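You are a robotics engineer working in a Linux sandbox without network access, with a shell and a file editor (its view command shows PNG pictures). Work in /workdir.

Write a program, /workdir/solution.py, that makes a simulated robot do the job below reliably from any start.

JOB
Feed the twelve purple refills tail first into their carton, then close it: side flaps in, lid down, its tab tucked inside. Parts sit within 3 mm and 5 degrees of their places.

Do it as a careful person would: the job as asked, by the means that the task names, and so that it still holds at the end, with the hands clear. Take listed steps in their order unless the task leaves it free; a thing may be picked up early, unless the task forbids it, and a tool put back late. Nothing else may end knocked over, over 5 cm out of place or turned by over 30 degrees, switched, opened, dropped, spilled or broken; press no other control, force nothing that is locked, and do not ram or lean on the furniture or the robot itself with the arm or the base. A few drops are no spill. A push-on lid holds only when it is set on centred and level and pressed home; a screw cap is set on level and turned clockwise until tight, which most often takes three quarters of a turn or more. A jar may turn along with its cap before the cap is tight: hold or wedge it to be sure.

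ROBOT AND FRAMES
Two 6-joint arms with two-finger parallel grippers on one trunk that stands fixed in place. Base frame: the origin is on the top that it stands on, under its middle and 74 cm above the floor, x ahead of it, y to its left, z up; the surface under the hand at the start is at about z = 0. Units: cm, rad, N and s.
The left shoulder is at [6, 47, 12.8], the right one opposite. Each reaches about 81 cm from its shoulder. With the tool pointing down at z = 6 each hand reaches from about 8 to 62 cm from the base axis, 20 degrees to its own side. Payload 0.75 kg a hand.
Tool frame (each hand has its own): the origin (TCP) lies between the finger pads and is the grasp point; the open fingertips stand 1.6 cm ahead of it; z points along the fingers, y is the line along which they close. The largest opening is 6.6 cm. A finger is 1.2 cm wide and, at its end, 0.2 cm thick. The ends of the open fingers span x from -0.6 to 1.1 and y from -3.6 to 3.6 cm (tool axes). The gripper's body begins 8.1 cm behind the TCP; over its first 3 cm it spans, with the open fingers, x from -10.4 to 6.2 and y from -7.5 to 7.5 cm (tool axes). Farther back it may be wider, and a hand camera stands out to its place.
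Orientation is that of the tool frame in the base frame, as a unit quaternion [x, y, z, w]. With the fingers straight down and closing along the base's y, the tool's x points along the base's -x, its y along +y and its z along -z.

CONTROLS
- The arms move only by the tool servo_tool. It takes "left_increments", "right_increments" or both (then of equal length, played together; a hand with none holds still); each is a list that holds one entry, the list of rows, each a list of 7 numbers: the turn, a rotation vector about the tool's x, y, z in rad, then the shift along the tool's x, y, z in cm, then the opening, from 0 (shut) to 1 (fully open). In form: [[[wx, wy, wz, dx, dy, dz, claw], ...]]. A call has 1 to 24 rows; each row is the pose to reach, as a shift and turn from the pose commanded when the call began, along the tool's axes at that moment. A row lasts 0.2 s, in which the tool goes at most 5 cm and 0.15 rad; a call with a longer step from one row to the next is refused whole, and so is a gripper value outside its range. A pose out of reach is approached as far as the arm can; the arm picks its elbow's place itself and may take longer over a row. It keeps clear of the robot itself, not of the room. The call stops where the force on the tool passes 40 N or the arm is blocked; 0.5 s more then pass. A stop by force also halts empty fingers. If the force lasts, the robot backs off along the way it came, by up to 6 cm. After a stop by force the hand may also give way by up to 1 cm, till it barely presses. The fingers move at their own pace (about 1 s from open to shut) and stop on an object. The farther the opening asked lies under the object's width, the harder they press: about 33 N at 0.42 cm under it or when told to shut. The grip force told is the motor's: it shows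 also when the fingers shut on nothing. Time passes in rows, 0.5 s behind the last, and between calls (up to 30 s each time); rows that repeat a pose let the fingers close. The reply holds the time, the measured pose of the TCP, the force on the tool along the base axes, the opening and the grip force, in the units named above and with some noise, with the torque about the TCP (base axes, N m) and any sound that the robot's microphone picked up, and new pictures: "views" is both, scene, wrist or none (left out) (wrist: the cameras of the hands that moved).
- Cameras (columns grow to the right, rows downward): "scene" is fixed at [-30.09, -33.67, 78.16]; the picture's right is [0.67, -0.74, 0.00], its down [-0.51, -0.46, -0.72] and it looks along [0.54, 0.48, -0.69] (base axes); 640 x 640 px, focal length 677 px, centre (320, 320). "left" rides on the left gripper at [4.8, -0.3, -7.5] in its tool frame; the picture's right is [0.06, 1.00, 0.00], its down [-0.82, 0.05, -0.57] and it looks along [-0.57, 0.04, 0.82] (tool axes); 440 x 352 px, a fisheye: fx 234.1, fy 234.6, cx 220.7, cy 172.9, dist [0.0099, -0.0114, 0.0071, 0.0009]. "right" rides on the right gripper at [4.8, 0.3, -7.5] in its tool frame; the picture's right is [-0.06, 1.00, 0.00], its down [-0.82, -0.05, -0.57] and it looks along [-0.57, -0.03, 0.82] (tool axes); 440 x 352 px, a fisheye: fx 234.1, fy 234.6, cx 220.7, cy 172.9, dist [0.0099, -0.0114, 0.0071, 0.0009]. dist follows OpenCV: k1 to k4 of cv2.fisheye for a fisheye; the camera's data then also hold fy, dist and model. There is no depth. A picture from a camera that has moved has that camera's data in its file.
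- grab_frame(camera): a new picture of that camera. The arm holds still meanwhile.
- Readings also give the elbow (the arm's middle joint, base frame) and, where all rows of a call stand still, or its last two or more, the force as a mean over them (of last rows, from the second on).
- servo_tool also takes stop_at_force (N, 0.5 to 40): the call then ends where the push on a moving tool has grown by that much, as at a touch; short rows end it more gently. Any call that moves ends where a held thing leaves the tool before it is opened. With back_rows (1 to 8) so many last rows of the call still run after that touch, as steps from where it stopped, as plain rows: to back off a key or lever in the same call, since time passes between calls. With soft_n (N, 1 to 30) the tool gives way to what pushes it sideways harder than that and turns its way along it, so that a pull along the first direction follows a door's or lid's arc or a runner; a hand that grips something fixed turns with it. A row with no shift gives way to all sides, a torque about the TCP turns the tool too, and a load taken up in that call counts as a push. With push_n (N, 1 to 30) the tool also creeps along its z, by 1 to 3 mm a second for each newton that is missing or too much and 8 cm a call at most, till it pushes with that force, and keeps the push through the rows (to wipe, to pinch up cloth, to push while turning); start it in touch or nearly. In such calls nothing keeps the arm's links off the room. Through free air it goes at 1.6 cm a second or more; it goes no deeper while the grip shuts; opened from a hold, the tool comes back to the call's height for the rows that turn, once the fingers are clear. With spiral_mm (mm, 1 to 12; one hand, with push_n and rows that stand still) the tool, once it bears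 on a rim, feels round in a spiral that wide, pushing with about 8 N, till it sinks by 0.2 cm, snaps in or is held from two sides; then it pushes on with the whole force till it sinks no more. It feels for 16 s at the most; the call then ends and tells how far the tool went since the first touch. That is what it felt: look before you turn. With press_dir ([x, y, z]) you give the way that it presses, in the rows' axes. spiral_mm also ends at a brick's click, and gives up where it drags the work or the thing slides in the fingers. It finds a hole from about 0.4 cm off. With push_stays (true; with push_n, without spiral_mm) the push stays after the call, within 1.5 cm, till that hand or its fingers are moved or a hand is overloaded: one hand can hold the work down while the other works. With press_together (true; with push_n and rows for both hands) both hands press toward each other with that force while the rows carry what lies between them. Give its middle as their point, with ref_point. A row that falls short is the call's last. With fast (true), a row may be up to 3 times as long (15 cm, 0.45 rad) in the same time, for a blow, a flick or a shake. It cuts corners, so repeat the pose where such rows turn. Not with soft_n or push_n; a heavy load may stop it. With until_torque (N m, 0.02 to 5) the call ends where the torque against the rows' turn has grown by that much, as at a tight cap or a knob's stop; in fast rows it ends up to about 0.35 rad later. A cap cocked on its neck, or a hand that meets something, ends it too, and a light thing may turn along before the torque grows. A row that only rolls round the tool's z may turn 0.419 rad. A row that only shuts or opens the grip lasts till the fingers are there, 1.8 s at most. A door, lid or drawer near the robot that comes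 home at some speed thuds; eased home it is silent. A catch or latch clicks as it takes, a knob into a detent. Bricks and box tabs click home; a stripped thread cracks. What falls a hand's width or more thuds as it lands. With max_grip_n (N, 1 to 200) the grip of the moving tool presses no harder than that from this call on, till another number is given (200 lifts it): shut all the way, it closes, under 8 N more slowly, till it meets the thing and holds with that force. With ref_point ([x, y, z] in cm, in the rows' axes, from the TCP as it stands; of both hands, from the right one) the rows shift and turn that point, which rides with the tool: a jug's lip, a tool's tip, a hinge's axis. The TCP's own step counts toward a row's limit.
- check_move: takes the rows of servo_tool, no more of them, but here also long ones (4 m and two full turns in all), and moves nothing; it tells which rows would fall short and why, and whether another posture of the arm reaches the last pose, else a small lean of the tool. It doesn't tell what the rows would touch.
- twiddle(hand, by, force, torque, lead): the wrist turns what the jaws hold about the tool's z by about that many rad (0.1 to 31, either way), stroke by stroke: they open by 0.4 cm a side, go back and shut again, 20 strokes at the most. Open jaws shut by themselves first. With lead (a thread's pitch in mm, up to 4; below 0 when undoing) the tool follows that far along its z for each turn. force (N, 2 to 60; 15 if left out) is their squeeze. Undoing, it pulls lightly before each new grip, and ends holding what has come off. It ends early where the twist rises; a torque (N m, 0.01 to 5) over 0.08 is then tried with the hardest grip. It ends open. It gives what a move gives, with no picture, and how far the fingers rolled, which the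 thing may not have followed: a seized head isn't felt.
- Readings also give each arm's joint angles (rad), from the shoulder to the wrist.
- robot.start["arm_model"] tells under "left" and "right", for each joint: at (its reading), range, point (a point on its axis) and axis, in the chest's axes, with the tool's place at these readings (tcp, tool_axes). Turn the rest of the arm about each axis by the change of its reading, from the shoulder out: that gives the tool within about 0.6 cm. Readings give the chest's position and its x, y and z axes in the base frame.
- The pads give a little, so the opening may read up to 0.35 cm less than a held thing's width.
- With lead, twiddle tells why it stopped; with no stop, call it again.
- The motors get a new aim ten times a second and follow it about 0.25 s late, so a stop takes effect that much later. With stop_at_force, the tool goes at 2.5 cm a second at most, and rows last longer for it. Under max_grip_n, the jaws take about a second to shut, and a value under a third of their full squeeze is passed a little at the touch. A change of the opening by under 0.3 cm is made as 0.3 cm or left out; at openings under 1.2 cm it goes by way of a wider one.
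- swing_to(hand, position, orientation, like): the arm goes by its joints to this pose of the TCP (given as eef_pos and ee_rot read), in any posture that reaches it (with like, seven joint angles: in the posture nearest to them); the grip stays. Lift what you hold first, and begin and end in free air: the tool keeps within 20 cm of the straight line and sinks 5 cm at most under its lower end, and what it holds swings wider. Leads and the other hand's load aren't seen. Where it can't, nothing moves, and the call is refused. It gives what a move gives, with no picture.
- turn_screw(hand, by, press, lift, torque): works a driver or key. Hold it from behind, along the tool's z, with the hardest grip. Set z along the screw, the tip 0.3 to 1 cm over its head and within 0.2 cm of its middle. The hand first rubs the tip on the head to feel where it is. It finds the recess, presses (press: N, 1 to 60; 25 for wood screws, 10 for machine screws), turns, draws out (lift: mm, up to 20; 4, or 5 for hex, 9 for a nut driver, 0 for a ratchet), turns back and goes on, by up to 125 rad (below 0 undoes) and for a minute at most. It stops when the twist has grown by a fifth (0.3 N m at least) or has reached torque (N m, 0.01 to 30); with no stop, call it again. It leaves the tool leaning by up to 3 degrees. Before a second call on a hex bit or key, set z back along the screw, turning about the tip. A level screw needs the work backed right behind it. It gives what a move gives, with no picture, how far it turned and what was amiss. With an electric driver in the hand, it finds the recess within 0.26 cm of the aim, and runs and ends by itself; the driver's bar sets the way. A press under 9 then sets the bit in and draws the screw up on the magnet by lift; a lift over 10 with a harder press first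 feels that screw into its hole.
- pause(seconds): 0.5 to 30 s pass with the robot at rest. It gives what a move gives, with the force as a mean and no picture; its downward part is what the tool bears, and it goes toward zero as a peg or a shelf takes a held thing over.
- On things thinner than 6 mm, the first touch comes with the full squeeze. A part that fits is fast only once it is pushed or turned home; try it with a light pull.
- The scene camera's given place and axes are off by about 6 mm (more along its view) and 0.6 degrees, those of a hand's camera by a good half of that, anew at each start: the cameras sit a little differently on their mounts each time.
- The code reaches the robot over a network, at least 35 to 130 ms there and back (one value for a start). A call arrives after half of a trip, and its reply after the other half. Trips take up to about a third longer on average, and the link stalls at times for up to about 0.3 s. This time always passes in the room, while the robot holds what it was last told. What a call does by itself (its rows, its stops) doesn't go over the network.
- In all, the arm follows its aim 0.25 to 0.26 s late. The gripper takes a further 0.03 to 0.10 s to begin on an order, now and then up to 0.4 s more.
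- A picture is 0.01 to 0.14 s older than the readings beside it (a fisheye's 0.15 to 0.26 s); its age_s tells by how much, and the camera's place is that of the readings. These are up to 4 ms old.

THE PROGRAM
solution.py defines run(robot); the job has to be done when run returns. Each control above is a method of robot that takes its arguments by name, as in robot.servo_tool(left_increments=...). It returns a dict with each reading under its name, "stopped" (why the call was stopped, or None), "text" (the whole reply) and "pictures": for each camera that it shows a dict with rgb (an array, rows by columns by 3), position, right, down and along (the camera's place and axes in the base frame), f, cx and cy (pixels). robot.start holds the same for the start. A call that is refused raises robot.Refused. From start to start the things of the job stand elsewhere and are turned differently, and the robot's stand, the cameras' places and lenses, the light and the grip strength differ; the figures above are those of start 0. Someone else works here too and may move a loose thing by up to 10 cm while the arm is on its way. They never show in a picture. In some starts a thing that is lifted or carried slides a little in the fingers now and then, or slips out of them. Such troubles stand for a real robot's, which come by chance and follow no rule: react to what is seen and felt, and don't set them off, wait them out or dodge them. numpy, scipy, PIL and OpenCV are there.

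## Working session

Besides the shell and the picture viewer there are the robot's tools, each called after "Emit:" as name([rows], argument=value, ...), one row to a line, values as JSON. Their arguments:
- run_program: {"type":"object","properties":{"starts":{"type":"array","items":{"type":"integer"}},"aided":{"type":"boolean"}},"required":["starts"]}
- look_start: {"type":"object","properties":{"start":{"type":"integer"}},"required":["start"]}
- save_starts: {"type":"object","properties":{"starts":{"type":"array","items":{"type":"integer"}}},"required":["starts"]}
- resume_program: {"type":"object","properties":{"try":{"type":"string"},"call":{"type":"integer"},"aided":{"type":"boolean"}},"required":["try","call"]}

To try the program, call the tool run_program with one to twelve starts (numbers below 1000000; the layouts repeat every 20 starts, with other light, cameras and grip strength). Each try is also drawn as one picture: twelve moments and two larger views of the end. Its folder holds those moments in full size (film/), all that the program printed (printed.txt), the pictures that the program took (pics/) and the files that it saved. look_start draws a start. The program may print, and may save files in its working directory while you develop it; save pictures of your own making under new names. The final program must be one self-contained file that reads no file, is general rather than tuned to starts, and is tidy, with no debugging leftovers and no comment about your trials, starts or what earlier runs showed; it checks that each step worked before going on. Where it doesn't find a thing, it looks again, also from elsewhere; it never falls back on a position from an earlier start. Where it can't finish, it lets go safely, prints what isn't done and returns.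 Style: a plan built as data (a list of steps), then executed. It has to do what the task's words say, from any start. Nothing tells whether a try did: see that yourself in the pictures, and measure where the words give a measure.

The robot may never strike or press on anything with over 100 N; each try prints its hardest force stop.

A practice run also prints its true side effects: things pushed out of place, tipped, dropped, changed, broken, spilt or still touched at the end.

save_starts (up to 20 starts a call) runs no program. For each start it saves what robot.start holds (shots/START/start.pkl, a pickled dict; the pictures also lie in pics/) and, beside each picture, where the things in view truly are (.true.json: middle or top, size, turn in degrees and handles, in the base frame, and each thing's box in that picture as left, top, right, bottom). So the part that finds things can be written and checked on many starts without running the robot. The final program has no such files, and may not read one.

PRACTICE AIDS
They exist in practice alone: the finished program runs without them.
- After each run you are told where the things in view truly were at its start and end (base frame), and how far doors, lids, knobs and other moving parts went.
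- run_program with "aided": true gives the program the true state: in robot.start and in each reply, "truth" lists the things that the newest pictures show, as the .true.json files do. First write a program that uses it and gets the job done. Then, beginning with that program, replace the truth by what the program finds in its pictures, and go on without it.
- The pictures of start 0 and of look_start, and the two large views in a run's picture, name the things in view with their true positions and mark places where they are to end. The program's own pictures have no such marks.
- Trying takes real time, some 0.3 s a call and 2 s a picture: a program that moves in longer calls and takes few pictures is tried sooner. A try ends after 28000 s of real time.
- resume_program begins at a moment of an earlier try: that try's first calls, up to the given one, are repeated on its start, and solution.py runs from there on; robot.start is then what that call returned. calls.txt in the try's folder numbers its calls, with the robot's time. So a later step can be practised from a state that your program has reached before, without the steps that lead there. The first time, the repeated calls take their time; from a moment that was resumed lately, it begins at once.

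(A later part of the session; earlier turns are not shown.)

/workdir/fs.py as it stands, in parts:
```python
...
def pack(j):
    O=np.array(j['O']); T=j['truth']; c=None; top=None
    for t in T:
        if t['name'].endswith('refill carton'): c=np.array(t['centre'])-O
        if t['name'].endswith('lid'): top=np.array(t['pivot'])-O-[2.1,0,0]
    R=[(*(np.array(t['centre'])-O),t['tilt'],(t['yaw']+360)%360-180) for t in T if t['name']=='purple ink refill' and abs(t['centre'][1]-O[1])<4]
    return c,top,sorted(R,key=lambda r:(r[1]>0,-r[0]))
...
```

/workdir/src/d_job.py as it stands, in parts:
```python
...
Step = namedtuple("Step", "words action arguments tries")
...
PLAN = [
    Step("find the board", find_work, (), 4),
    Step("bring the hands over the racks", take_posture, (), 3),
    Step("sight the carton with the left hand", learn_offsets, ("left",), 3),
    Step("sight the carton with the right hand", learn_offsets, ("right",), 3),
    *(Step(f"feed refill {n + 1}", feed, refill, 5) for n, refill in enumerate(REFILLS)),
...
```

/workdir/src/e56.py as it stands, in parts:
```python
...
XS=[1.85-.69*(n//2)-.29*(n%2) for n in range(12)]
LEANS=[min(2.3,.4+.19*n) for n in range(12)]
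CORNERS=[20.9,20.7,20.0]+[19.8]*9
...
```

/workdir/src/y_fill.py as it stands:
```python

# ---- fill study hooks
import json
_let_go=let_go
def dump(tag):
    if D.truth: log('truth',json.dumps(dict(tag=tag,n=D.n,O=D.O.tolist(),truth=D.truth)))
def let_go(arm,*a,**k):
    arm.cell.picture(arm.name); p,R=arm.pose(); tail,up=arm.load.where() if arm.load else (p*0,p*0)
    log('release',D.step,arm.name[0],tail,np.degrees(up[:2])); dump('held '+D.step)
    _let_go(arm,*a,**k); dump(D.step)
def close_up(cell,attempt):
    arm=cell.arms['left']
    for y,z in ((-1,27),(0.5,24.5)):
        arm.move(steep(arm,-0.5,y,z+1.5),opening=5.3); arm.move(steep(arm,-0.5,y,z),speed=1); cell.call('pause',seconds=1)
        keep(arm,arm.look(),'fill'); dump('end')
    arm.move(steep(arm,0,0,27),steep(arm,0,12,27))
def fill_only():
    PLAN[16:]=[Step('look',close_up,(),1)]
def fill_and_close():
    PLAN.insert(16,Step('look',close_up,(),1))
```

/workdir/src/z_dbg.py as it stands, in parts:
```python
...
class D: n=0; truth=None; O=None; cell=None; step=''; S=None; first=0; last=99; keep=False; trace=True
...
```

```bash
cd /workdir; cat fl.py; python3 - <<'EOF'
import json,glob,numpy as np
from fs import pack
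for d in sorted(glob.glob('runs/07[259]_*')):
    J=[json.loads(l) for l in open(d+'/truth.txt')]
    rel={' '.join(l.split()[:3]):l.split(' ',3)[3].strip() for l in open(d+'/release.txt')}
    print(d)
    for j in J[:8]:
        P={t['name'][18:]:t for t in j['truth'] if 'now' in t}
        print('  ',j['tag'],{k:v['now'] for k,v in P.items() if k!='tuck tab'},pack(j)[1][:2].round(1),rel.get(j['tag'][5:],''))
EOF
```

```text
import sys,json,numpy as np
from fs import pack,fmt
for d in sys.argv[2:]:
    J=[json.loads(l) for l in open(d+'/truth.txt')]; rel=[l.split(' ',3)[3].strip() for l in open(d+'/release.txt')]
    for n in map(int,sys.argv[1].split(',')):
        o=[]
        for j in J:
            if j['tag'] in('held feed refill %d'%n,'feed refill %d'%n):
                lid=[t for t in j['truth'] if t['name'].endswith('lid')]
                R=pack(j)[2]; r=min(R,key=lambda r:r[0]-100*(r[2]>11)) if R else None
                o.append('lid %s %s | %s'%(lid[0]['now'] if lid else '',np.round(np.array(lid[0]['pivot'])-j['O'],1)[:2] if lid else '', '%.1f,%.1f,%.1f|%d%+d'%r if r else ''))
        if o: print(d[5:],n,rel[n-1] if n<=len(rel) else '',' -> '.join(o))
runs/072_start1021
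   held feed refill 1 {'lid': 121.9, 'right flap': 118.0, 'left flap': 112.0} [-0.  -0.1] l [ 1.46 -1.15  4.33] [1.48 0.05]
   feed refill 1 {'lid': 124.6, 'right flap': 118.0, 'left flap': 112.0} [-0.1 -0.1] 
   held feed refill 2 {'lid': 124.4, 'left flap': 112.0, 'right flap': 118.0} [-0.1  0.1] r [1.17 1.19 4.42] [ 1.5  -0.17]
   feed refill 2 {'lid': 124.4, 'left flap': 112.0, 'right flap': 118.0} [-0.1  0.1] 
   held feed refill 3 {'lid': 124.3, 'left flap': 112.0, 'right flap': 118.0} [-0.1  0.1] r [0.82 1.26 3.74] [ 1.67 -0.48]
   feed refill 3 {'lid': 124.6, 'left flap': 112.0, 'right flap': 118.0} [-0.1  0.1] 
   held feed refill 4 {'lid': 124.4, 'right flap': 118.0, 'left flap': 112.0} [-0.1 -0.1] l [ 0.54 -1.24  3.81] [1.42 0.62]
   feed refill 4 {'lid': 124.4, 'left flap': 112.0, 'right flap': 118.0} [-0.1 -0.1] 
runs/072_start1384
   held feed refill 1 {'lid': 121.9, 'right flap': 118.0, 'left flap': 112.0} [-0.  -0.1] l [ 1.39 -1.18  4.41] [1.57 0.1 ]
   feed refill 1 {'lid': 123.9, 'right flap': 118.0, 'left flap': 112.0} [-0.1 -0.1] 
runs/072_start3013
   held feed refill 1 {'lid': 123.0, 'right flap': 118.0, 'left flap': 112.0} [-0.1 -0.1] l [ 1.46 -1.17  4.19] [1.54 0.05]
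   feed refill 1 {'lid': 123.8, 'right flap': 118.0, 'left flap': 112.0} [-0.1 -0.1] 
   held feed refill 2 {'lid': 123.6, 'left flap': 112.0, 'right flap': 118.0} [-0.   0.1] r [1.2  1.28 4.43] [ 1.5  -0.36]
   feed refill 2 {'lid': 124.1, 'left flap': 112.0, 'right flap': 118.0} [-0.   0.1] 
   held feed refill 3 {'lid': 124.0, 'left flap': 112.0, 'right flap': 118.0} [-0.   0.1] r [0.78 1.15 3.73] [ 1.55 -0.12]
   feed refill 3 {'lid': 124.0, 'left flap': 112.0, 'right flap': 118.0} [-0.   0.1] 
   held feed refill 4 {'lid': 123.8, 'right flap': 118.0, 'left flap': 112.0} [-0.  0.] l [ 0.54 -1.22  3.77] [1.96 0.12]
   feed refill 4 {'lid': 123.8, 'right flap': 118.0, 'left flap': 112.0} [-0.  0.] 
runs/075_start1021
   held feed refill 1 {'lid': 124.1, 'right flap': 118.0, 'left flap': 112.0} [ 0.2 -0.1] l [ 1.38 -1.26  3.72] [ 1.72 -0.56]
   feed refill 1 {'lid': 128.0, 'right flap': 118.0, 'left flap': 112.0} [-0.1  0. ] 
   held feed refill 2 {'lid': 127.6, 'left flap': 112.0, 'right flap': 118.0} [-0.1  0.2] r [1.15 1.24 3.69] [1.58 0.66]
   feed refill 2 {'lid': 127.6, 'left flap': 112.0, 'right flap': 118.0} [-0.1  0. ] 
   held feed refill 3 {'lid': 127.0, 'left flap': 112.0, 'right flap': 118.0} [-0.1  0.1] r [0.77 1.23 2.93] [1.82 0.41]
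   feed refill 3 {'lid': 127.5, 'left flap': 112.0, 'right flap': 118.0} [-0.1  0.1] 
   held feed refill 4 {'lid': 127.1, 'right flap': 118.1, 'left flap': 112.0} [-0.1 -0.1] l [ 0.4  -1.28  3.16] [ 2.   -0.23]
   feed refill 4 {'lid': 127.1, 'right flap': 118.1, 'left flap': 112.0} [-0.1 -0.1] 
runs/075_start1384
   held feed refill 1 {'lid': 126.3, 'right flap': 118.0, 'left flap': 112.0} [ 0.4 -0.2] l [ 1.43 -1.27  3.53] [ 2.01 -0.89]
   feed refill 1 {'lid': 129.4, 'right flap': 118.0, 'left flap': 112.0} [-0.1  0. ] 
   held feed refill 2 {'lid': 129.2, 'left flap': 112.0, 'right flap': 118.0} [-0.   0.3] r [1.08 1.28 3.69] [2.19 0.69]
   feed refill 2 {'lid': 128.9, 'left flap': 112.0, 'right flap': 118.0} [-0.1  0. ] 
runs/075_start3013
   held feed refill 1 {'lid': 122.3, 'right flap': 118.0, 'left flap': 112.0} [ 0.1 -0.1] l [ 1.44 -1.15  3.73] [ 1.56 -0.42]
   feed refill 1 {'lid': 125.5, 'right flap': 118.0, 'left flap': 112.0} [-0.1 -0.1] 
   held feed refill 2 {'lid': 126.5, 'left flap': 112.0, 'right flap': 118.0} [-0.   0.3] r [1.19 1.27 3.71] [2.05 0.58]
   feed refill 2 {'lid': 128.5, 'left flap': 112.1, 'right flap': 118.0} [-0.1  0. ] 
   held feed refill 3 {'lid': 128.3, 'left flap': 112.2, 'right flap': 118.1} [-0.1  0.1] r [0.8  1.29 4.11] [ 1.41 -0.91]
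   feed refill 3 {'lid': 128.3, 'left flap': 112.2, 'right flap': 118.1} [-0.1  0.1] 
   held feed refill 4 {'lid': 127.9, 'right flap': 118.1, 'left flap': 112.1} [-0.  -0.2] l [ 0.44 -1.26  2.86] [ 2.23 -0.56]
   feed refill 4 {'lid': 130.0, 'right flap': 118.1, 'left flap': 112.1} [-0.  -0.1] 
runs/079_start1021
   held feed refill 1 {'lid': 123.7, 'right flap': 118.0, 'left flap': 112.0} [ 0.2 -0.1] l [ 1.89 -1.2   4.37] [0.64 0.16]
   feed refill 1 {'lid': 127.3, 'left flap': 112.0, 'right flap': 118.0} [-0.1 -0.1] 
runs/079_start1384
   held feed refill 1 {'lid': 124.7, 'right flap': 118.0, 'left flap': 123.6} [0.1 0. ] l [ 1.84 -1.18  4.31] [0.6  0.17]
   feed refill 1 {'lid': 126.4, 'right flap': 118.0, 'left flap': 123.6} [-0.1  0. ] 
   held feed refill 2 {'lid': 126.3, 'left flap': 123.6, 'right flap': 118.0} [-0.   0.1] r [1.59 1.18 4.05] [0.88 0.06]
   feed refill 2 {'lid': 126.3, 'right flap': 118.0, 'left flap': 123.6} [-0.   0.1] 
   held feed refill 3 {'lid': 126.1, 'left flap': 123.6, 'right flap': 118.0} [-0.   0.1] r [1.12 1.26 3.38] [ 0.75 -0.03]
   feed refill 3 {'lid': 127.1, 'left flap': 123.6, 'right flap': 118.0} [-0.   0.1] 
```

```bash
cd /workdir; cat > src/e57.py <<'EOF'
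def choose(cell,attempt):
    if D.O[1]>0:
        XS[:]=[1.2-.6*n for n in range(6)]; hands=['left']*6; LEANS[:]=[2.0+.55*n for n in range(6)]; CORNERS[:]=[21.2,20.5]+[19.9]*4
    else:
        XS[:]=[1.2-.42*n for n in range(8)]; hands=['left','right']*4; LEANS[:]=[2.0+.35*n for n in range(8)]; CORNERS[:]=[21.2,20.9,20.5,20.2]+[19.9]*4
    PLAN[5:]=[Step(f"feed refill {n + 1}", feed, (h, max(-1.7,min(-0.2,XS[n]-.3)), XS[n], CORNERS[n]), 1) for n,h in enumerate(hands)]+[Step('look',close_up,(),1)]
PLAN[4:]=[Step('choose',choose,(),1)]
EOF
./mk.sh a_geo.py b_board.py c_arm.py d_job.py z_dbg.py y_fill.py e56.py e57.py; python3 -c "import solution"
```

```text
(no output)
```

Emit:
run_program(starts=[1021,3013], aided=true)

```text
start 1021: the program ran to its end; ended at 333 s after 217 calls; force stops 0; side effects: none; picture: runs/080_start1021/film.png
truly, at the start (base frame, cm): purple ink refill middle [14.8, 14.0, 10.3], turned 180.0 degrees; purple ink refill middle [22.8, 14.0, 10.3], turned 180.0 degrees; purple ink refill middle [14.8, 18.5, 10.3], turned 180.0 degrees; purple ink refill middle [22.8, 18.5, 10.3], turned 180.0 degrees; purple ink refill middle [14.8, 23.0, 10.3], turned 180.0 degrees; purple ink refill middle [22.8, 23.0, 10.3], turned 180.0 degrees; purple ink refill middle [14.8, -13.0, 10.3], turned 180.0 degrees; purple ink refill middle [22.8, -13.0, 10.3], turned 180.0 degrees; purple ink refill middle [14.8, -17.5, 10.3], turned 180.0 degrees; purple ink refill middle [22.8, -17.5, 10.3], turned 180.0 degrees; purple ink refill middle [14.8, -22.0, 10.3], turned 180.0 degrees; purple ink refill middle [22.8, -22.0, 10.3], turned 180.0 degrees; purple ink carton tuck tab middle [23.4, 0.5, 24.1], turned to 12.0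 degrees (shut 100.0, open 0.0); purple ink carton lid middle [22.0, 0.5, 21.7], turned to 122.0 degrees (shut 0.0, open 150.0); purple ink carton left flap middle [19.0, 3.6, 21.1], turned to 112.0 degrees (shut 0.0, open 140.0); purple ink carton right flap middle [19.0, -2.7, 21.0], turned to 118.0 degrees (shut 0.0, open 140.0)
truly, at the end (base frame, cm): purple ink refill middle [18.5, -0.8, 10.5], turned 180.0 degrees; purple ink refill middle [18.0, -0.8, 10.5], turned 180.0 degrees; purple ink refill middle [19.5, -0.8, 10.5], turned 180.0 degrees; purple ink refill middle [19.0, -0.8, 10.5], turned 178.0 degrees; purple ink refill middle [20.5, -0.6, 10.5], turned 180.0 degrees; purple ink refill middle [20.0, -0.8, 10.5], turned 180.0 degrees; purple ink refill middle [14.8, -13.0, 10.3], turned 113.0 degrees; purple ink refill middle [22.8, -13.0, 10.3], turned 113.0 degrees; purple ink refill middle [14.8, -17.5, 10.3], turned 113.0 degrees; purple ink refill middle [22.8, -17.5, 10.3], turned 113.0 degrees; purple ink refill middle [14.8, -22.0, 10.3], turned 112.0 degrees; purple ink refill middle [22.8, -22.0, 10.3], turned 112.0 degrees; purple ink carton left flap middle [18.9, 3.5, 21.1], turned to 112.0 degrees (shut 0.0, open 140.0); purple ink carton tuck tab middle [23.5, 0.4, 24.1], turned to 12.0 degrees (shut 100.0, open 0.0); purple ink carton lid middle [22.0, 0.4, 21.6], turned to 123.8 degrees (shut 0.0, open 150.0); purple ink carton right flap middle [18.9, -2.7, 21.0], turned to 118.0 degrees (shut 0.0, open 140.0)
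truly, parts that move: purple ink carton tuck tab turns from 100 (shut) to 0 (open) degrees: 12 at the start, 12 to 12 on the way, 12 at the end; purple ink carton lid turns from 0 (shut) to 150 (open) degrees: 122 at the start, 121.9 to 124.4 on the way, 123.8 at the end; purple ink carton left flap turns from 0 (shut) to 140 (open) degrees: 112 at the start, 112 to 112 on the way, 112 at the end; purple ink carton right flap turns from 0 (shut) to 140 (open) degrees: 118 at the start, 118 to 118 on the way, 118 at the end
Done: twelve refills are in the carton, and it is closed.
lef 112 lid 123.8 rig 118 tuc 12 [ 2.  -0.1]

start 3013: the program ran to its end; ended at 445 s after 286 calls; force stops 0; side effects: none; picture: runs/080_start3013/film.png
truly, at the start (base frame, cm): purple ink refill middle [14.8, 9.0, 10.3], turned 180.0 degrees; purple ink refill middle [22.8, 9.0, 10.3], turned 180.0 degrees; purple ink refill middle [14.8, 13.5, 10.3], turned 180.0 degrees; purple ink refill middle [22.8, 13.5, 10.3], turned 180.0 degrees; purple ink refill middle [14.8, 18.0, 10.3], turned 180.0 degrees; purple ink refill middle [22.8, 18.0, 10.3], turned 180.0 degrees; purple ink refill middle [14.8, -18.0, 10.3], turned 180.0 degrees; purple ink refill middle [22.8, -18.0, 10.3], turned 180.0 degrees; purple ink refill middle [14.8, -22.5, 10.3], turned 180.0 degrees; purple ink refill middle [22.8, -22.5, 10.3], turned 180.0 degrees; purple ink refill middle [14.8, -27.0, 10.3], turned 180.0 degrees; purple ink refill middle [22.8, -27.0, 10.3], turned 180.0 degrees; purple ink carton tuck tab middle [23.4, -4.5, 24.1], turned to 12.0 degrees (shut 100.0, open 0.0); purple ink carton right flap middle [19.0, -7.7, 21.0], turned to 118.0 degrees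 (shut 0.0, open 140.0); purple ink carton lid middle [22.0, -4.5, 21.7], turned to 122.0 degrees (shut 0.0, open 150.0); purple ink carton left flap middle [19.0, -1.4, 21.1], turned to 112.0 degrees (shut 0.0, open 140.0)
truly, at the end (base frame, cm): purple ink refill middle [14.8, 9.0, 10.3], turned -180.0 degrees; purple ink refill middle [22.8, 9.0, 10.3], turned -180.0 degrees; purple ink refill middle [19.3, -5.5, 10.5], turned 179.0 degrees; purple ink refill middle [18.6, -5.6, 10.4], turned -177.0 degrees; purple ink refill middle [19.9, -5.7, 10.5], turned 179.0 degrees; purple ink refill middle [14.8, -18.0, 10.3], turned -180.0 degrees; purple ink refill middle [22.8, -18.0, 10.3], turned -180.0 degrees; purple ink refill middle [19.0, -3.4, 10.5], turned 178.0 degrees; purple ink refill middle [18.3, -3.2, 10.4], turned 178.0 degrees; purple ink refill middle [20.2, -3.2, 10.5], turned 180.0 degrees; purple ink refill middle [19.6, -3.2, 10.5], turned 180.0 degrees; purple ink carton left flap middle [18.9, -1.3, 21.1], turned to 114.2 degrees (shut 0.0, open 140.0); purple ink carton right flap middle [18.9, -7.6, 21.0], turned to 118.1 degrees (shut 0.0, open 140.0); purple ink carton tuck tab middle [23.5, -4.5, 24.1], turned to 12.0 degrees (shut 100.0, open 0.0); purple ink carton lid middle [22.0, -4.5, 21.6], turned to 123.7 degrees (shut 0.0, open 150.0); purple ink refill carton middle [18.7, -4.4, 10.7], turned -90.0 degrees
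truly, parts that move: purple ink carton tuck tab turns from 100 (shut) to 0 (open) degrees: 12 at the start, 12 to 12 on the way, 12 at the end; purple ink carton right flap turns from 0 (shut) to 140 (open) degrees: 118 at the start, 118 to 118.1 on the way, 118.1 at the end; purple ink carton lid turns from 0 (shut) to 150 (open) degrees: 122 at the start, 121.8 to 124.5 on the way, 123.7 at the end; purple ink carton left flap turns from 0 (shut) to 140 (open) degrees: 112 at the start, 112 to 114.2 on the way, 114.2 at the end
Done: twelve refills are in the carton, and it is closed.
lef 114.2 lid 123.7 rig 118.1 tuc 12 [2. 0.]
```

```bash
cd /workdir; python3 fs.py held runs/080_* | cut -c1-230; cat runs/080_start3013/creep.txt | cut -c13-
```

```text
080_start1021
   held l [ 1.24 -1.22  4.63] [ 1.95 -0.11] ['1.6,-1.3,13.6|88-1']
  1  t-0.1,-0.1 L 1.8,1.0|87+0 R 
   held l [ 0.6  -1.24  3.82] [2.51 0.12] ['1.0,-1.3,12.8|87+0']
  2  t-0.1,-0.1 L 1.8,1.1|87+0 1.3,1.3|86+0 R 
   held l [-0.02 -1.21  3.19] [ 2.98 -0.08] ['0.5,-1.3,12.2|87+3']
  3  t-0.1,-0.1 L 1.8,1.1|87+0 1.3,1.3|86+0 0.8,1.3|85+0 R 
   held l [-0.61 -1.26  3.24] [ 3.79 -0.05] ['0.0,-1.4,12.2|86+0']
  4  t-0.1,-0.1 L 1.8,1.1|87+0 1.3,1.3|86+0 0.8,1.3|85+0 0.3,1.3|85-3 R 
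   held l [-1.21 -1.22  3.28] [4.42 0.12] ['-0.5,-1.3,12.3|86+4']
  5  t-0.1,-0.1 L 1.8,1.1|87+0 1.3,1.3|86+0 0.8,1.3|85+0 0.3,1.3|85-3 -0.2,1.3|85+0 R 
   held l [-1.77 -1.21  3.33] [ 4.53 -0.08] ['-1.1,-1.3,12.3|85+2']
  6  t-0.1,-0.1 L 1.7,1.1|87+0 1.2,1.3|86+0 0.7,1.3|85+0 0.2,1.3|85-2 -0.3,1.3|85+0 -0.8,1.3|84+0 R 
  end  t-0.1,-0.1 L 1.7,1.1|87+0 1.2,1.3|86+0 0.7,1.3|85+0 0.2,1.3|85-2 -0.3,1.3|85+0 -0.8,1.3|84+0 R 
  end  t-0.1,-0.1 L 1.7,1.1|87+0 1.2,1.3|86+0 0.7,1.3|85+0 0.2,1.3|85-2 -0.3,1.3|85+0 -0.8,1.3|84+0 R 
080_start3013
   held l [ 1.21 -1.25  4.6 ] [1.99 0.1 ] ['1.5,-1.3,13.5|88+11']
  1  t-0.0,-0.1 L 1.7,1.3|87+0 R 
   held r [0.78 1.23 4.27] [ 2.62 -0.  ] ['1.2,1.3,13.2|87+1']
  2  t-0.0,0.0 L 1.8,1.2|87+0 R 1.5,1.3|86+0
   held l [ 0.35 -1.21  3.84] [ 2.74 -0.06] ['0.8,-1.3,12.7|88-2']
  3  t-0.0,0.0 L 1.7,1.3|87+0 1.2,1.3|85+0 R 1.4,1.2|86+1
   held r [-0.09  1.24  3.51] [ 2.99 -0.29] ['0.4,1.2,12.5|87-4']
  4 c0.0,0.0 t-0.1,0.0 L 1.2,1.2|85+0 R 0.8,1.3|84+0
   held l [-0.48 -1.23  3.31] [3.41 0.08] ['0.0,-1.3,11.7|87+9']
  5 c0.0,-0.1 t-0.0,-0.1 L 1.2,1.3|85+0 0.6,1.1|84+0 R 0.9,1.2|84+0
   held r [-0.89  1.22  3.26] [3.68 0.21] ['-0.3,1.2,12.2|86+6']
  6 c0.0,-0.1 t-0.0,-0.1 L 0.6,1.1|84+0 R 0.9,1.2|84+0 0.2,1.0|83-2
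   held l [-1.3  -1.24  3.31] [ 4.08 -0.13] ['-0.7,-1.3,12.2|86+2']
  7 c0.0,-0.1 t-0.0,-0.1 L 0.6,1.1|84+0 -0.1,1.3|83+4 R 0.2,1.0|83-1
   held r [-1.78  1.25  3.34] [ 4.48 -0.01] ['-1.1,1.3,12.3|85-3']
  8 c-0.1,0.1 t-0.1,0.0 L -0.2,1.1|83+3 R 0.2,1.1|83-2 -0.5,1.3|82-2
  end c-0.1,0.1 t-0.1,0.0 L 1.1,1.2|85-1 0.5,1.0|84-1 -0.2,1.1|83+3 R 1.4,1.3|86+0 0.8,1.3|84+0 0.2,1.1|83-2 -0.5,1.3|82-2
  end c-0.1,0.1 t-0.1,0.0 L 1.1,1.2|85-1 0.5,1.0|84-1 -0.2,1.1|83+3 R 1.4,1.3|86+0 0.8,1.3|84+0 0.2,1.1|83-2 -0.5,1.3|82-2
1 l 0 new  [ 0.21  0.01 -0.16] [ 0.23 -0.29 -0.17]
1 l 1 keep [-0.09 -0.    0.09] [ 0.16  0.09 -0.29]
1 l 2 keep [0.06 0.01 0.01] [ 0.09  0.01 -0.27]
1 l 3 keep [-0.04 -0.05  0.06] [ 0.06  0.04 -0.19]
1 l 4 keep [ 0.03  0.01 -0.15] [ 0.06  0.05 -0.2 ]
1 l 5 keep [-0.11  0.01  0.02] [ 0.09  0.01 -0.27]
1 l 6 keep [ 0.09 -0.02  0.12] [-0.02 -0.03 -0.16]
1 l 7 keep [-0.01  0.03 -0.05] [ 0.09  0.01 -0.28]
2 r 0 new  [ 0.27  0.02 -0.19] [ 0.01 -0.26 -0.06]
2 r 1 keep [ 0.08 -0.08  0.03] [-0.   -0.26 -0.06]
2 r 2 keep [-0.03  0.05  0.04] [ 0.06 -0.35 -0.1 ]
2 r 3 keep [-0.   -0.01 -0.02] [-0.01 -0.27 -0.07]
3 l 0 new  [ 0.18 -0.17 -0.17] [-0.05 -0.03  0.15]
3 l 1 keep [0.03 0.07 0.06] [-0.05 -0.04  0.16]
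3 l 2 keep [ 0.04 -0.1   0.15] [-0.28 -0.12  0.19]
3 l 3 keep [-0.07  0.01 -0.16] [-0.05 -0.04  0.15]
3 l 4 keep [ 0.01 -0.01  0.01] [-0.05 -0.04  0.16]
4 r 0 new  [0.17 0.08 0.  ] [-0.1   0.09  0.  ]
4 r 1 keep [-0.02 -0.06 -0.06] [-0.28  0.06  0.08]
4 r 2 keep [-0.05  0.02 -0.  ] [-0.29  0.06  0.08]
4 r 3 keep [ 0.03 -0.02  0.04] [-0.28  0.06  0.08]
5 l 0 new  [ 0.25 -0.07 -0.18] [ 0.06 -0.03 -0.14]
5 l 1 keep [-0.1  -0.01  0.11] [-0.11  0.01  0.03]
5 l 2 keep [ 0.04  0.05 -0.03] [ 0.05 -0.04 -0.13]
5 l 3 keep [-0.    0.01 -0.06] [ 0.08 -0.02 -0.06]
6 r 0 new  [ 0.14  0.14 -0.15] [ 0.3  -0.    0.01]
6 r 1 keep [ 0.1   0.06 -0.01] [ 0.29 -0.06  0.16]
6 r 2 keep [-0.01 -0.   -0.01] [0.21 0.07 0.04]
7 l 0 new  [ 0.1  -0.09 -0.11] [0.13 0.09 0.3 ]
7 l 1 keep [ 0.08  0.02 -0.02] [ 0.02  0.02 -0.1 ]
7 l 2 keep [ 0.06 -0.17  0.1 ] [-0.21 -0.06 -0.06]
7 l 3 keep [-0.02  0.07 -0.09] [-0.13  0.02 -0.1 ]
7 l 4 keep [-0.11 -0.01  0.02] [-0.07 -0.06 -0.06]
7 l 5 keep [ 0.03 -0.05  0.09] [-0.13  0.02 -0.09]
7 l 6 keep [-0.02  0.02 -0.06] [-0.14  0.02 -0.1 ]
8 r 0 new  [ 0.07  0.   -0.17] [-0.11  0.07  0.03]
8 r 1 keep [-0.01  0.02  0.13] [-0.02 -0.05  0.08]
8 r 2 keep [ 0.04 -0.03 -0.09] [-0.   -0.04  0.08]
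```

```bash
cd /workdir && ls src && wc -l src/*.py && cat mk.sh && cat src/a_geo.py
```

```text
a_geo.py
b_board.py
c_arm.py
closure_ok.txt
d_job.py
e10.py
e11.py
e12.py
e13.py
e14.py
e15.py
e16.py
e17.py
e18.py
e19.py
e20.py
e21.py
e22.py
e23.py
e24.py
e25.py
e26.py
e27.py
e28.py
e29.py
e30.py
e31.py
e32.py
e33.py
e34.py
e35.py
e36.py
e37.py
e38.py
e39.py
e40.py
e41.py
e42.py
e43.py
e44.py
e45.py
e46.py
e47.py
e48.py
e49.py
e5.py
e50.py
e51.py
e52.py
e53.py
e54.py
e55.py
e56.py
e57.py
e7.py
e8.py
e9.py
s_state.py
y_close.py
y_fill.py
y_ob.py
z_dbg.py
   126 src/a_geo.py
   193 src/b_board.py
   318 src/c_arm.py
   420 src/d_job.py
    54 src/e10.py
    17 src/e11.py
    42 src/e12.py
    19 src/e13.py
    58 src/e14.py
    59 src/e15.py
     9 src/e16.py
    17 src/e17.py
    18 src/e18.py
    12 src/e19.py
    16 src/e20.py
    15 src/e21.py
    19 src/e22.py
    58 src/e23.py
    85 src/e24.py
    23 src/e25.py
    22 src/e26.py
    13 src/e27.py
    79 src/e28.py
    10 src/e29.py
     1 src/e30.py
     9 src/e31.py
     1 src/e32.py
    16 src/e33.py
    16 src/e34.py
    45 src/e35.py
    56 src/e36.py
    34 src/e37.py
    17 src/e38.py
    14 src/e39.py
    56 src/e40.py
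    66 src/e41.py
    22 src/e42.py
    21 src/e43.py
    23 src/e44.py
    10 src/e45.py
    28 src/e46.py
    56 src/e47.py
    22 src/e48.py
    23 src/e49.py
    45 src/e5.py
    55 src/e50.py
    14 src/e51.py
    46 src/e52.py
    32 src/e53.py
    12 src/e54.py
    21 src/e55.py
    67 src/e56.py
     7 src/e57.py
    29 src/e7.py
    34 src/e8.py
    19 src/e9.py
     1 src/s_state.py
    34 src/y_close.py
    20 src/y_fill.py
    29 src/y_ob.py
   114 src/z_dbg.py
  2817 total
#!/bin/sh
cd /workdir/src; cat "$@" > ../solution.py
"""Feeds twelve refills into their carton and closes it.

All poses are given in the frame of the work board: its origin is on the table under the carton,
x points to the lid's hinge, y along the racks, z up. Lengths are in cm.
"""
import copy
from collections import namedtuple
from contextlib import suppress

import cv2
import numpy as np
from scipy.linalg import block_diag
from scipy.ndimage import map_coordinates
from scipy.spatial.distance import cdist
from scipy.spatial.transform import Rotation

# ---------------------------------------------------------------- geometry


def unit(v):
    return np.asarray(v, float) / np.linalg.norm(v)


def turn(rotvec):
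    return cv2.Rodrigues(np.asarray(rotvec, float))[0]


def turn_of(R):
    return Rotation.from_matrix(R).as_rotvec()


def axes(z, x):
    z = unit(z)
    x = unit(np.asarray(x, float) - z * np.dot(x, z))
    return np.stack([x, np.cross(z, x), z], 1)


class Camera:
    """A pinhole or fisheye camera at position p with axes R (right, down, along)."""

    def __init__(self, picture):
        self.rgb = picture["rgb"]
        self.p = np.array(picture["position"], float)
        self.R = axes(picture["along"], picture["right"])
        self.f = np.array([picture["f"], picture.get("fy", picture["f"])], float)
        self.c = np.array([picture["cx"], picture["cy"]], float)
        self.k = np.array(picture["dist"], float) if picture.get("model") == "fisheye" else None

    def at(self, p, R):
        other = copy.copy(self)
        other.p, other.R = p, R
        return other

    def nudged(self, step):
        return self.at(self.p + step[:3], turn(step[3:]) @ self.R)

    def _bulge(self, angle):
        return np.polyval([*self.k[::-1], 1], angle * angle)

    def project(self, points):
        q = (np.asarray(points, float) - self.p) @ self.R
        if self.k is None:
            return q[..., :2] / q[..., 2:] * self.f + self.c
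        r = np.linalg.norm(q[..., :2], axis=-1, keepdims=True) + 1e-12
        angle = np.arctan2(r, q[..., 2:])
        return q[..., :2] / r * angle * self._bulge(angle) * self.f + self.c

    def rays(self, pixels):
        m = (np.asarray(pixels, float) - self.c) / self.f
        if self.k is None:
            d = np.concatenate([m, np.ones_like(m[..., :1])], -1)
        else:
            r = np.linalg.norm(m, axis=-1, keepdims=True) + 1e-12
            angle = r
            for _ in range(5):
                angle = r / self._bulge(angle)
            d = np.concatenate([m / r * np.sin(angle), np.cos(angle)], -1)
        return d @ self.R.T / np.linalg.norm(d, axis=-1, keepdims=True)

    def normals(self, points, tangents):
        """Pixels of points on edges, the edges' normals there, and their pixels per cm."""
        uv = self.project(points)
        t = (self.project(points + 0.02 * tangents) - uv) / 0.02
        scale = np.linalg.norm(t, axis=1) + 1e-9
        return uv, np.stack([-t[:, 1], t[:, 0]], 1) / scale[:, None], scale

    def slopes(self, points, normals):
        """How far points move along their normals in the picture as the camera is nudged."""
        uv = self.project(points)
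        return np.stack([((self.nudged(e * 1e-4).project(points) - uv) * normals).sum(1) / 1e-4
                         for e in np.eye(6)], 1)


def sample(image, uv):
    return map_coordinates(image, [uv[..., 1], uv[..., 0]], order=1, mode="nearest")


def blurred(image, sigma=0.7):
    return cv2.GaussianBlur(image.astype(np.float32), (0, 0), sigma)


def warmth(rgb):
    """Red less blue: high on wood, low on the mat."""
    image = blurred(rgb)
    return image[..., 0] - image[..., 2]


def steepest_rise(image, uv, normals, reach):
    """Offset along each normal of the steepest rise of the image, and its height."""
    s = np.arange(-reach - 1, reach + 1.01, 0.5)
    profile = sample(image, uv[:, None] + s[None, :, None] * normals[:, None])
    rise, s = profile[:, 4:] - profile[:, :-4], s[2:-2]
    j = np.clip((rise * (1 - 0.3 * (s / reach) ** 2)).argmax(1), 1, len(s) - 2)
    a, b, c = (rise[np.arange(len(j)), j + i] for i in (-1, 0, 1))
    return s[j] + 0.5 * np.clip(0.5 * (a - c) / np.minimum(a - 2 * b + c, -1e-6), -1, 1), b


def robust_step(slopes, offsets, scale, stiffness, strain):
    """The step that explains the offsets, outliers aside, against a prior already off by strain."""
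    step = np.zeros(slopes.shape[1])
    for _ in range(8):
        w = 1 / (1 + ((offsets - slopes @ step) / scale) ** 2)
        step = np.linalg.solve(slopes.T @ (slopes * w[:, None]) + stiffness,
                               slopes.T @ (w * offsets) - stiffness @ strain)
    return step, offsets - slopes @ step
```

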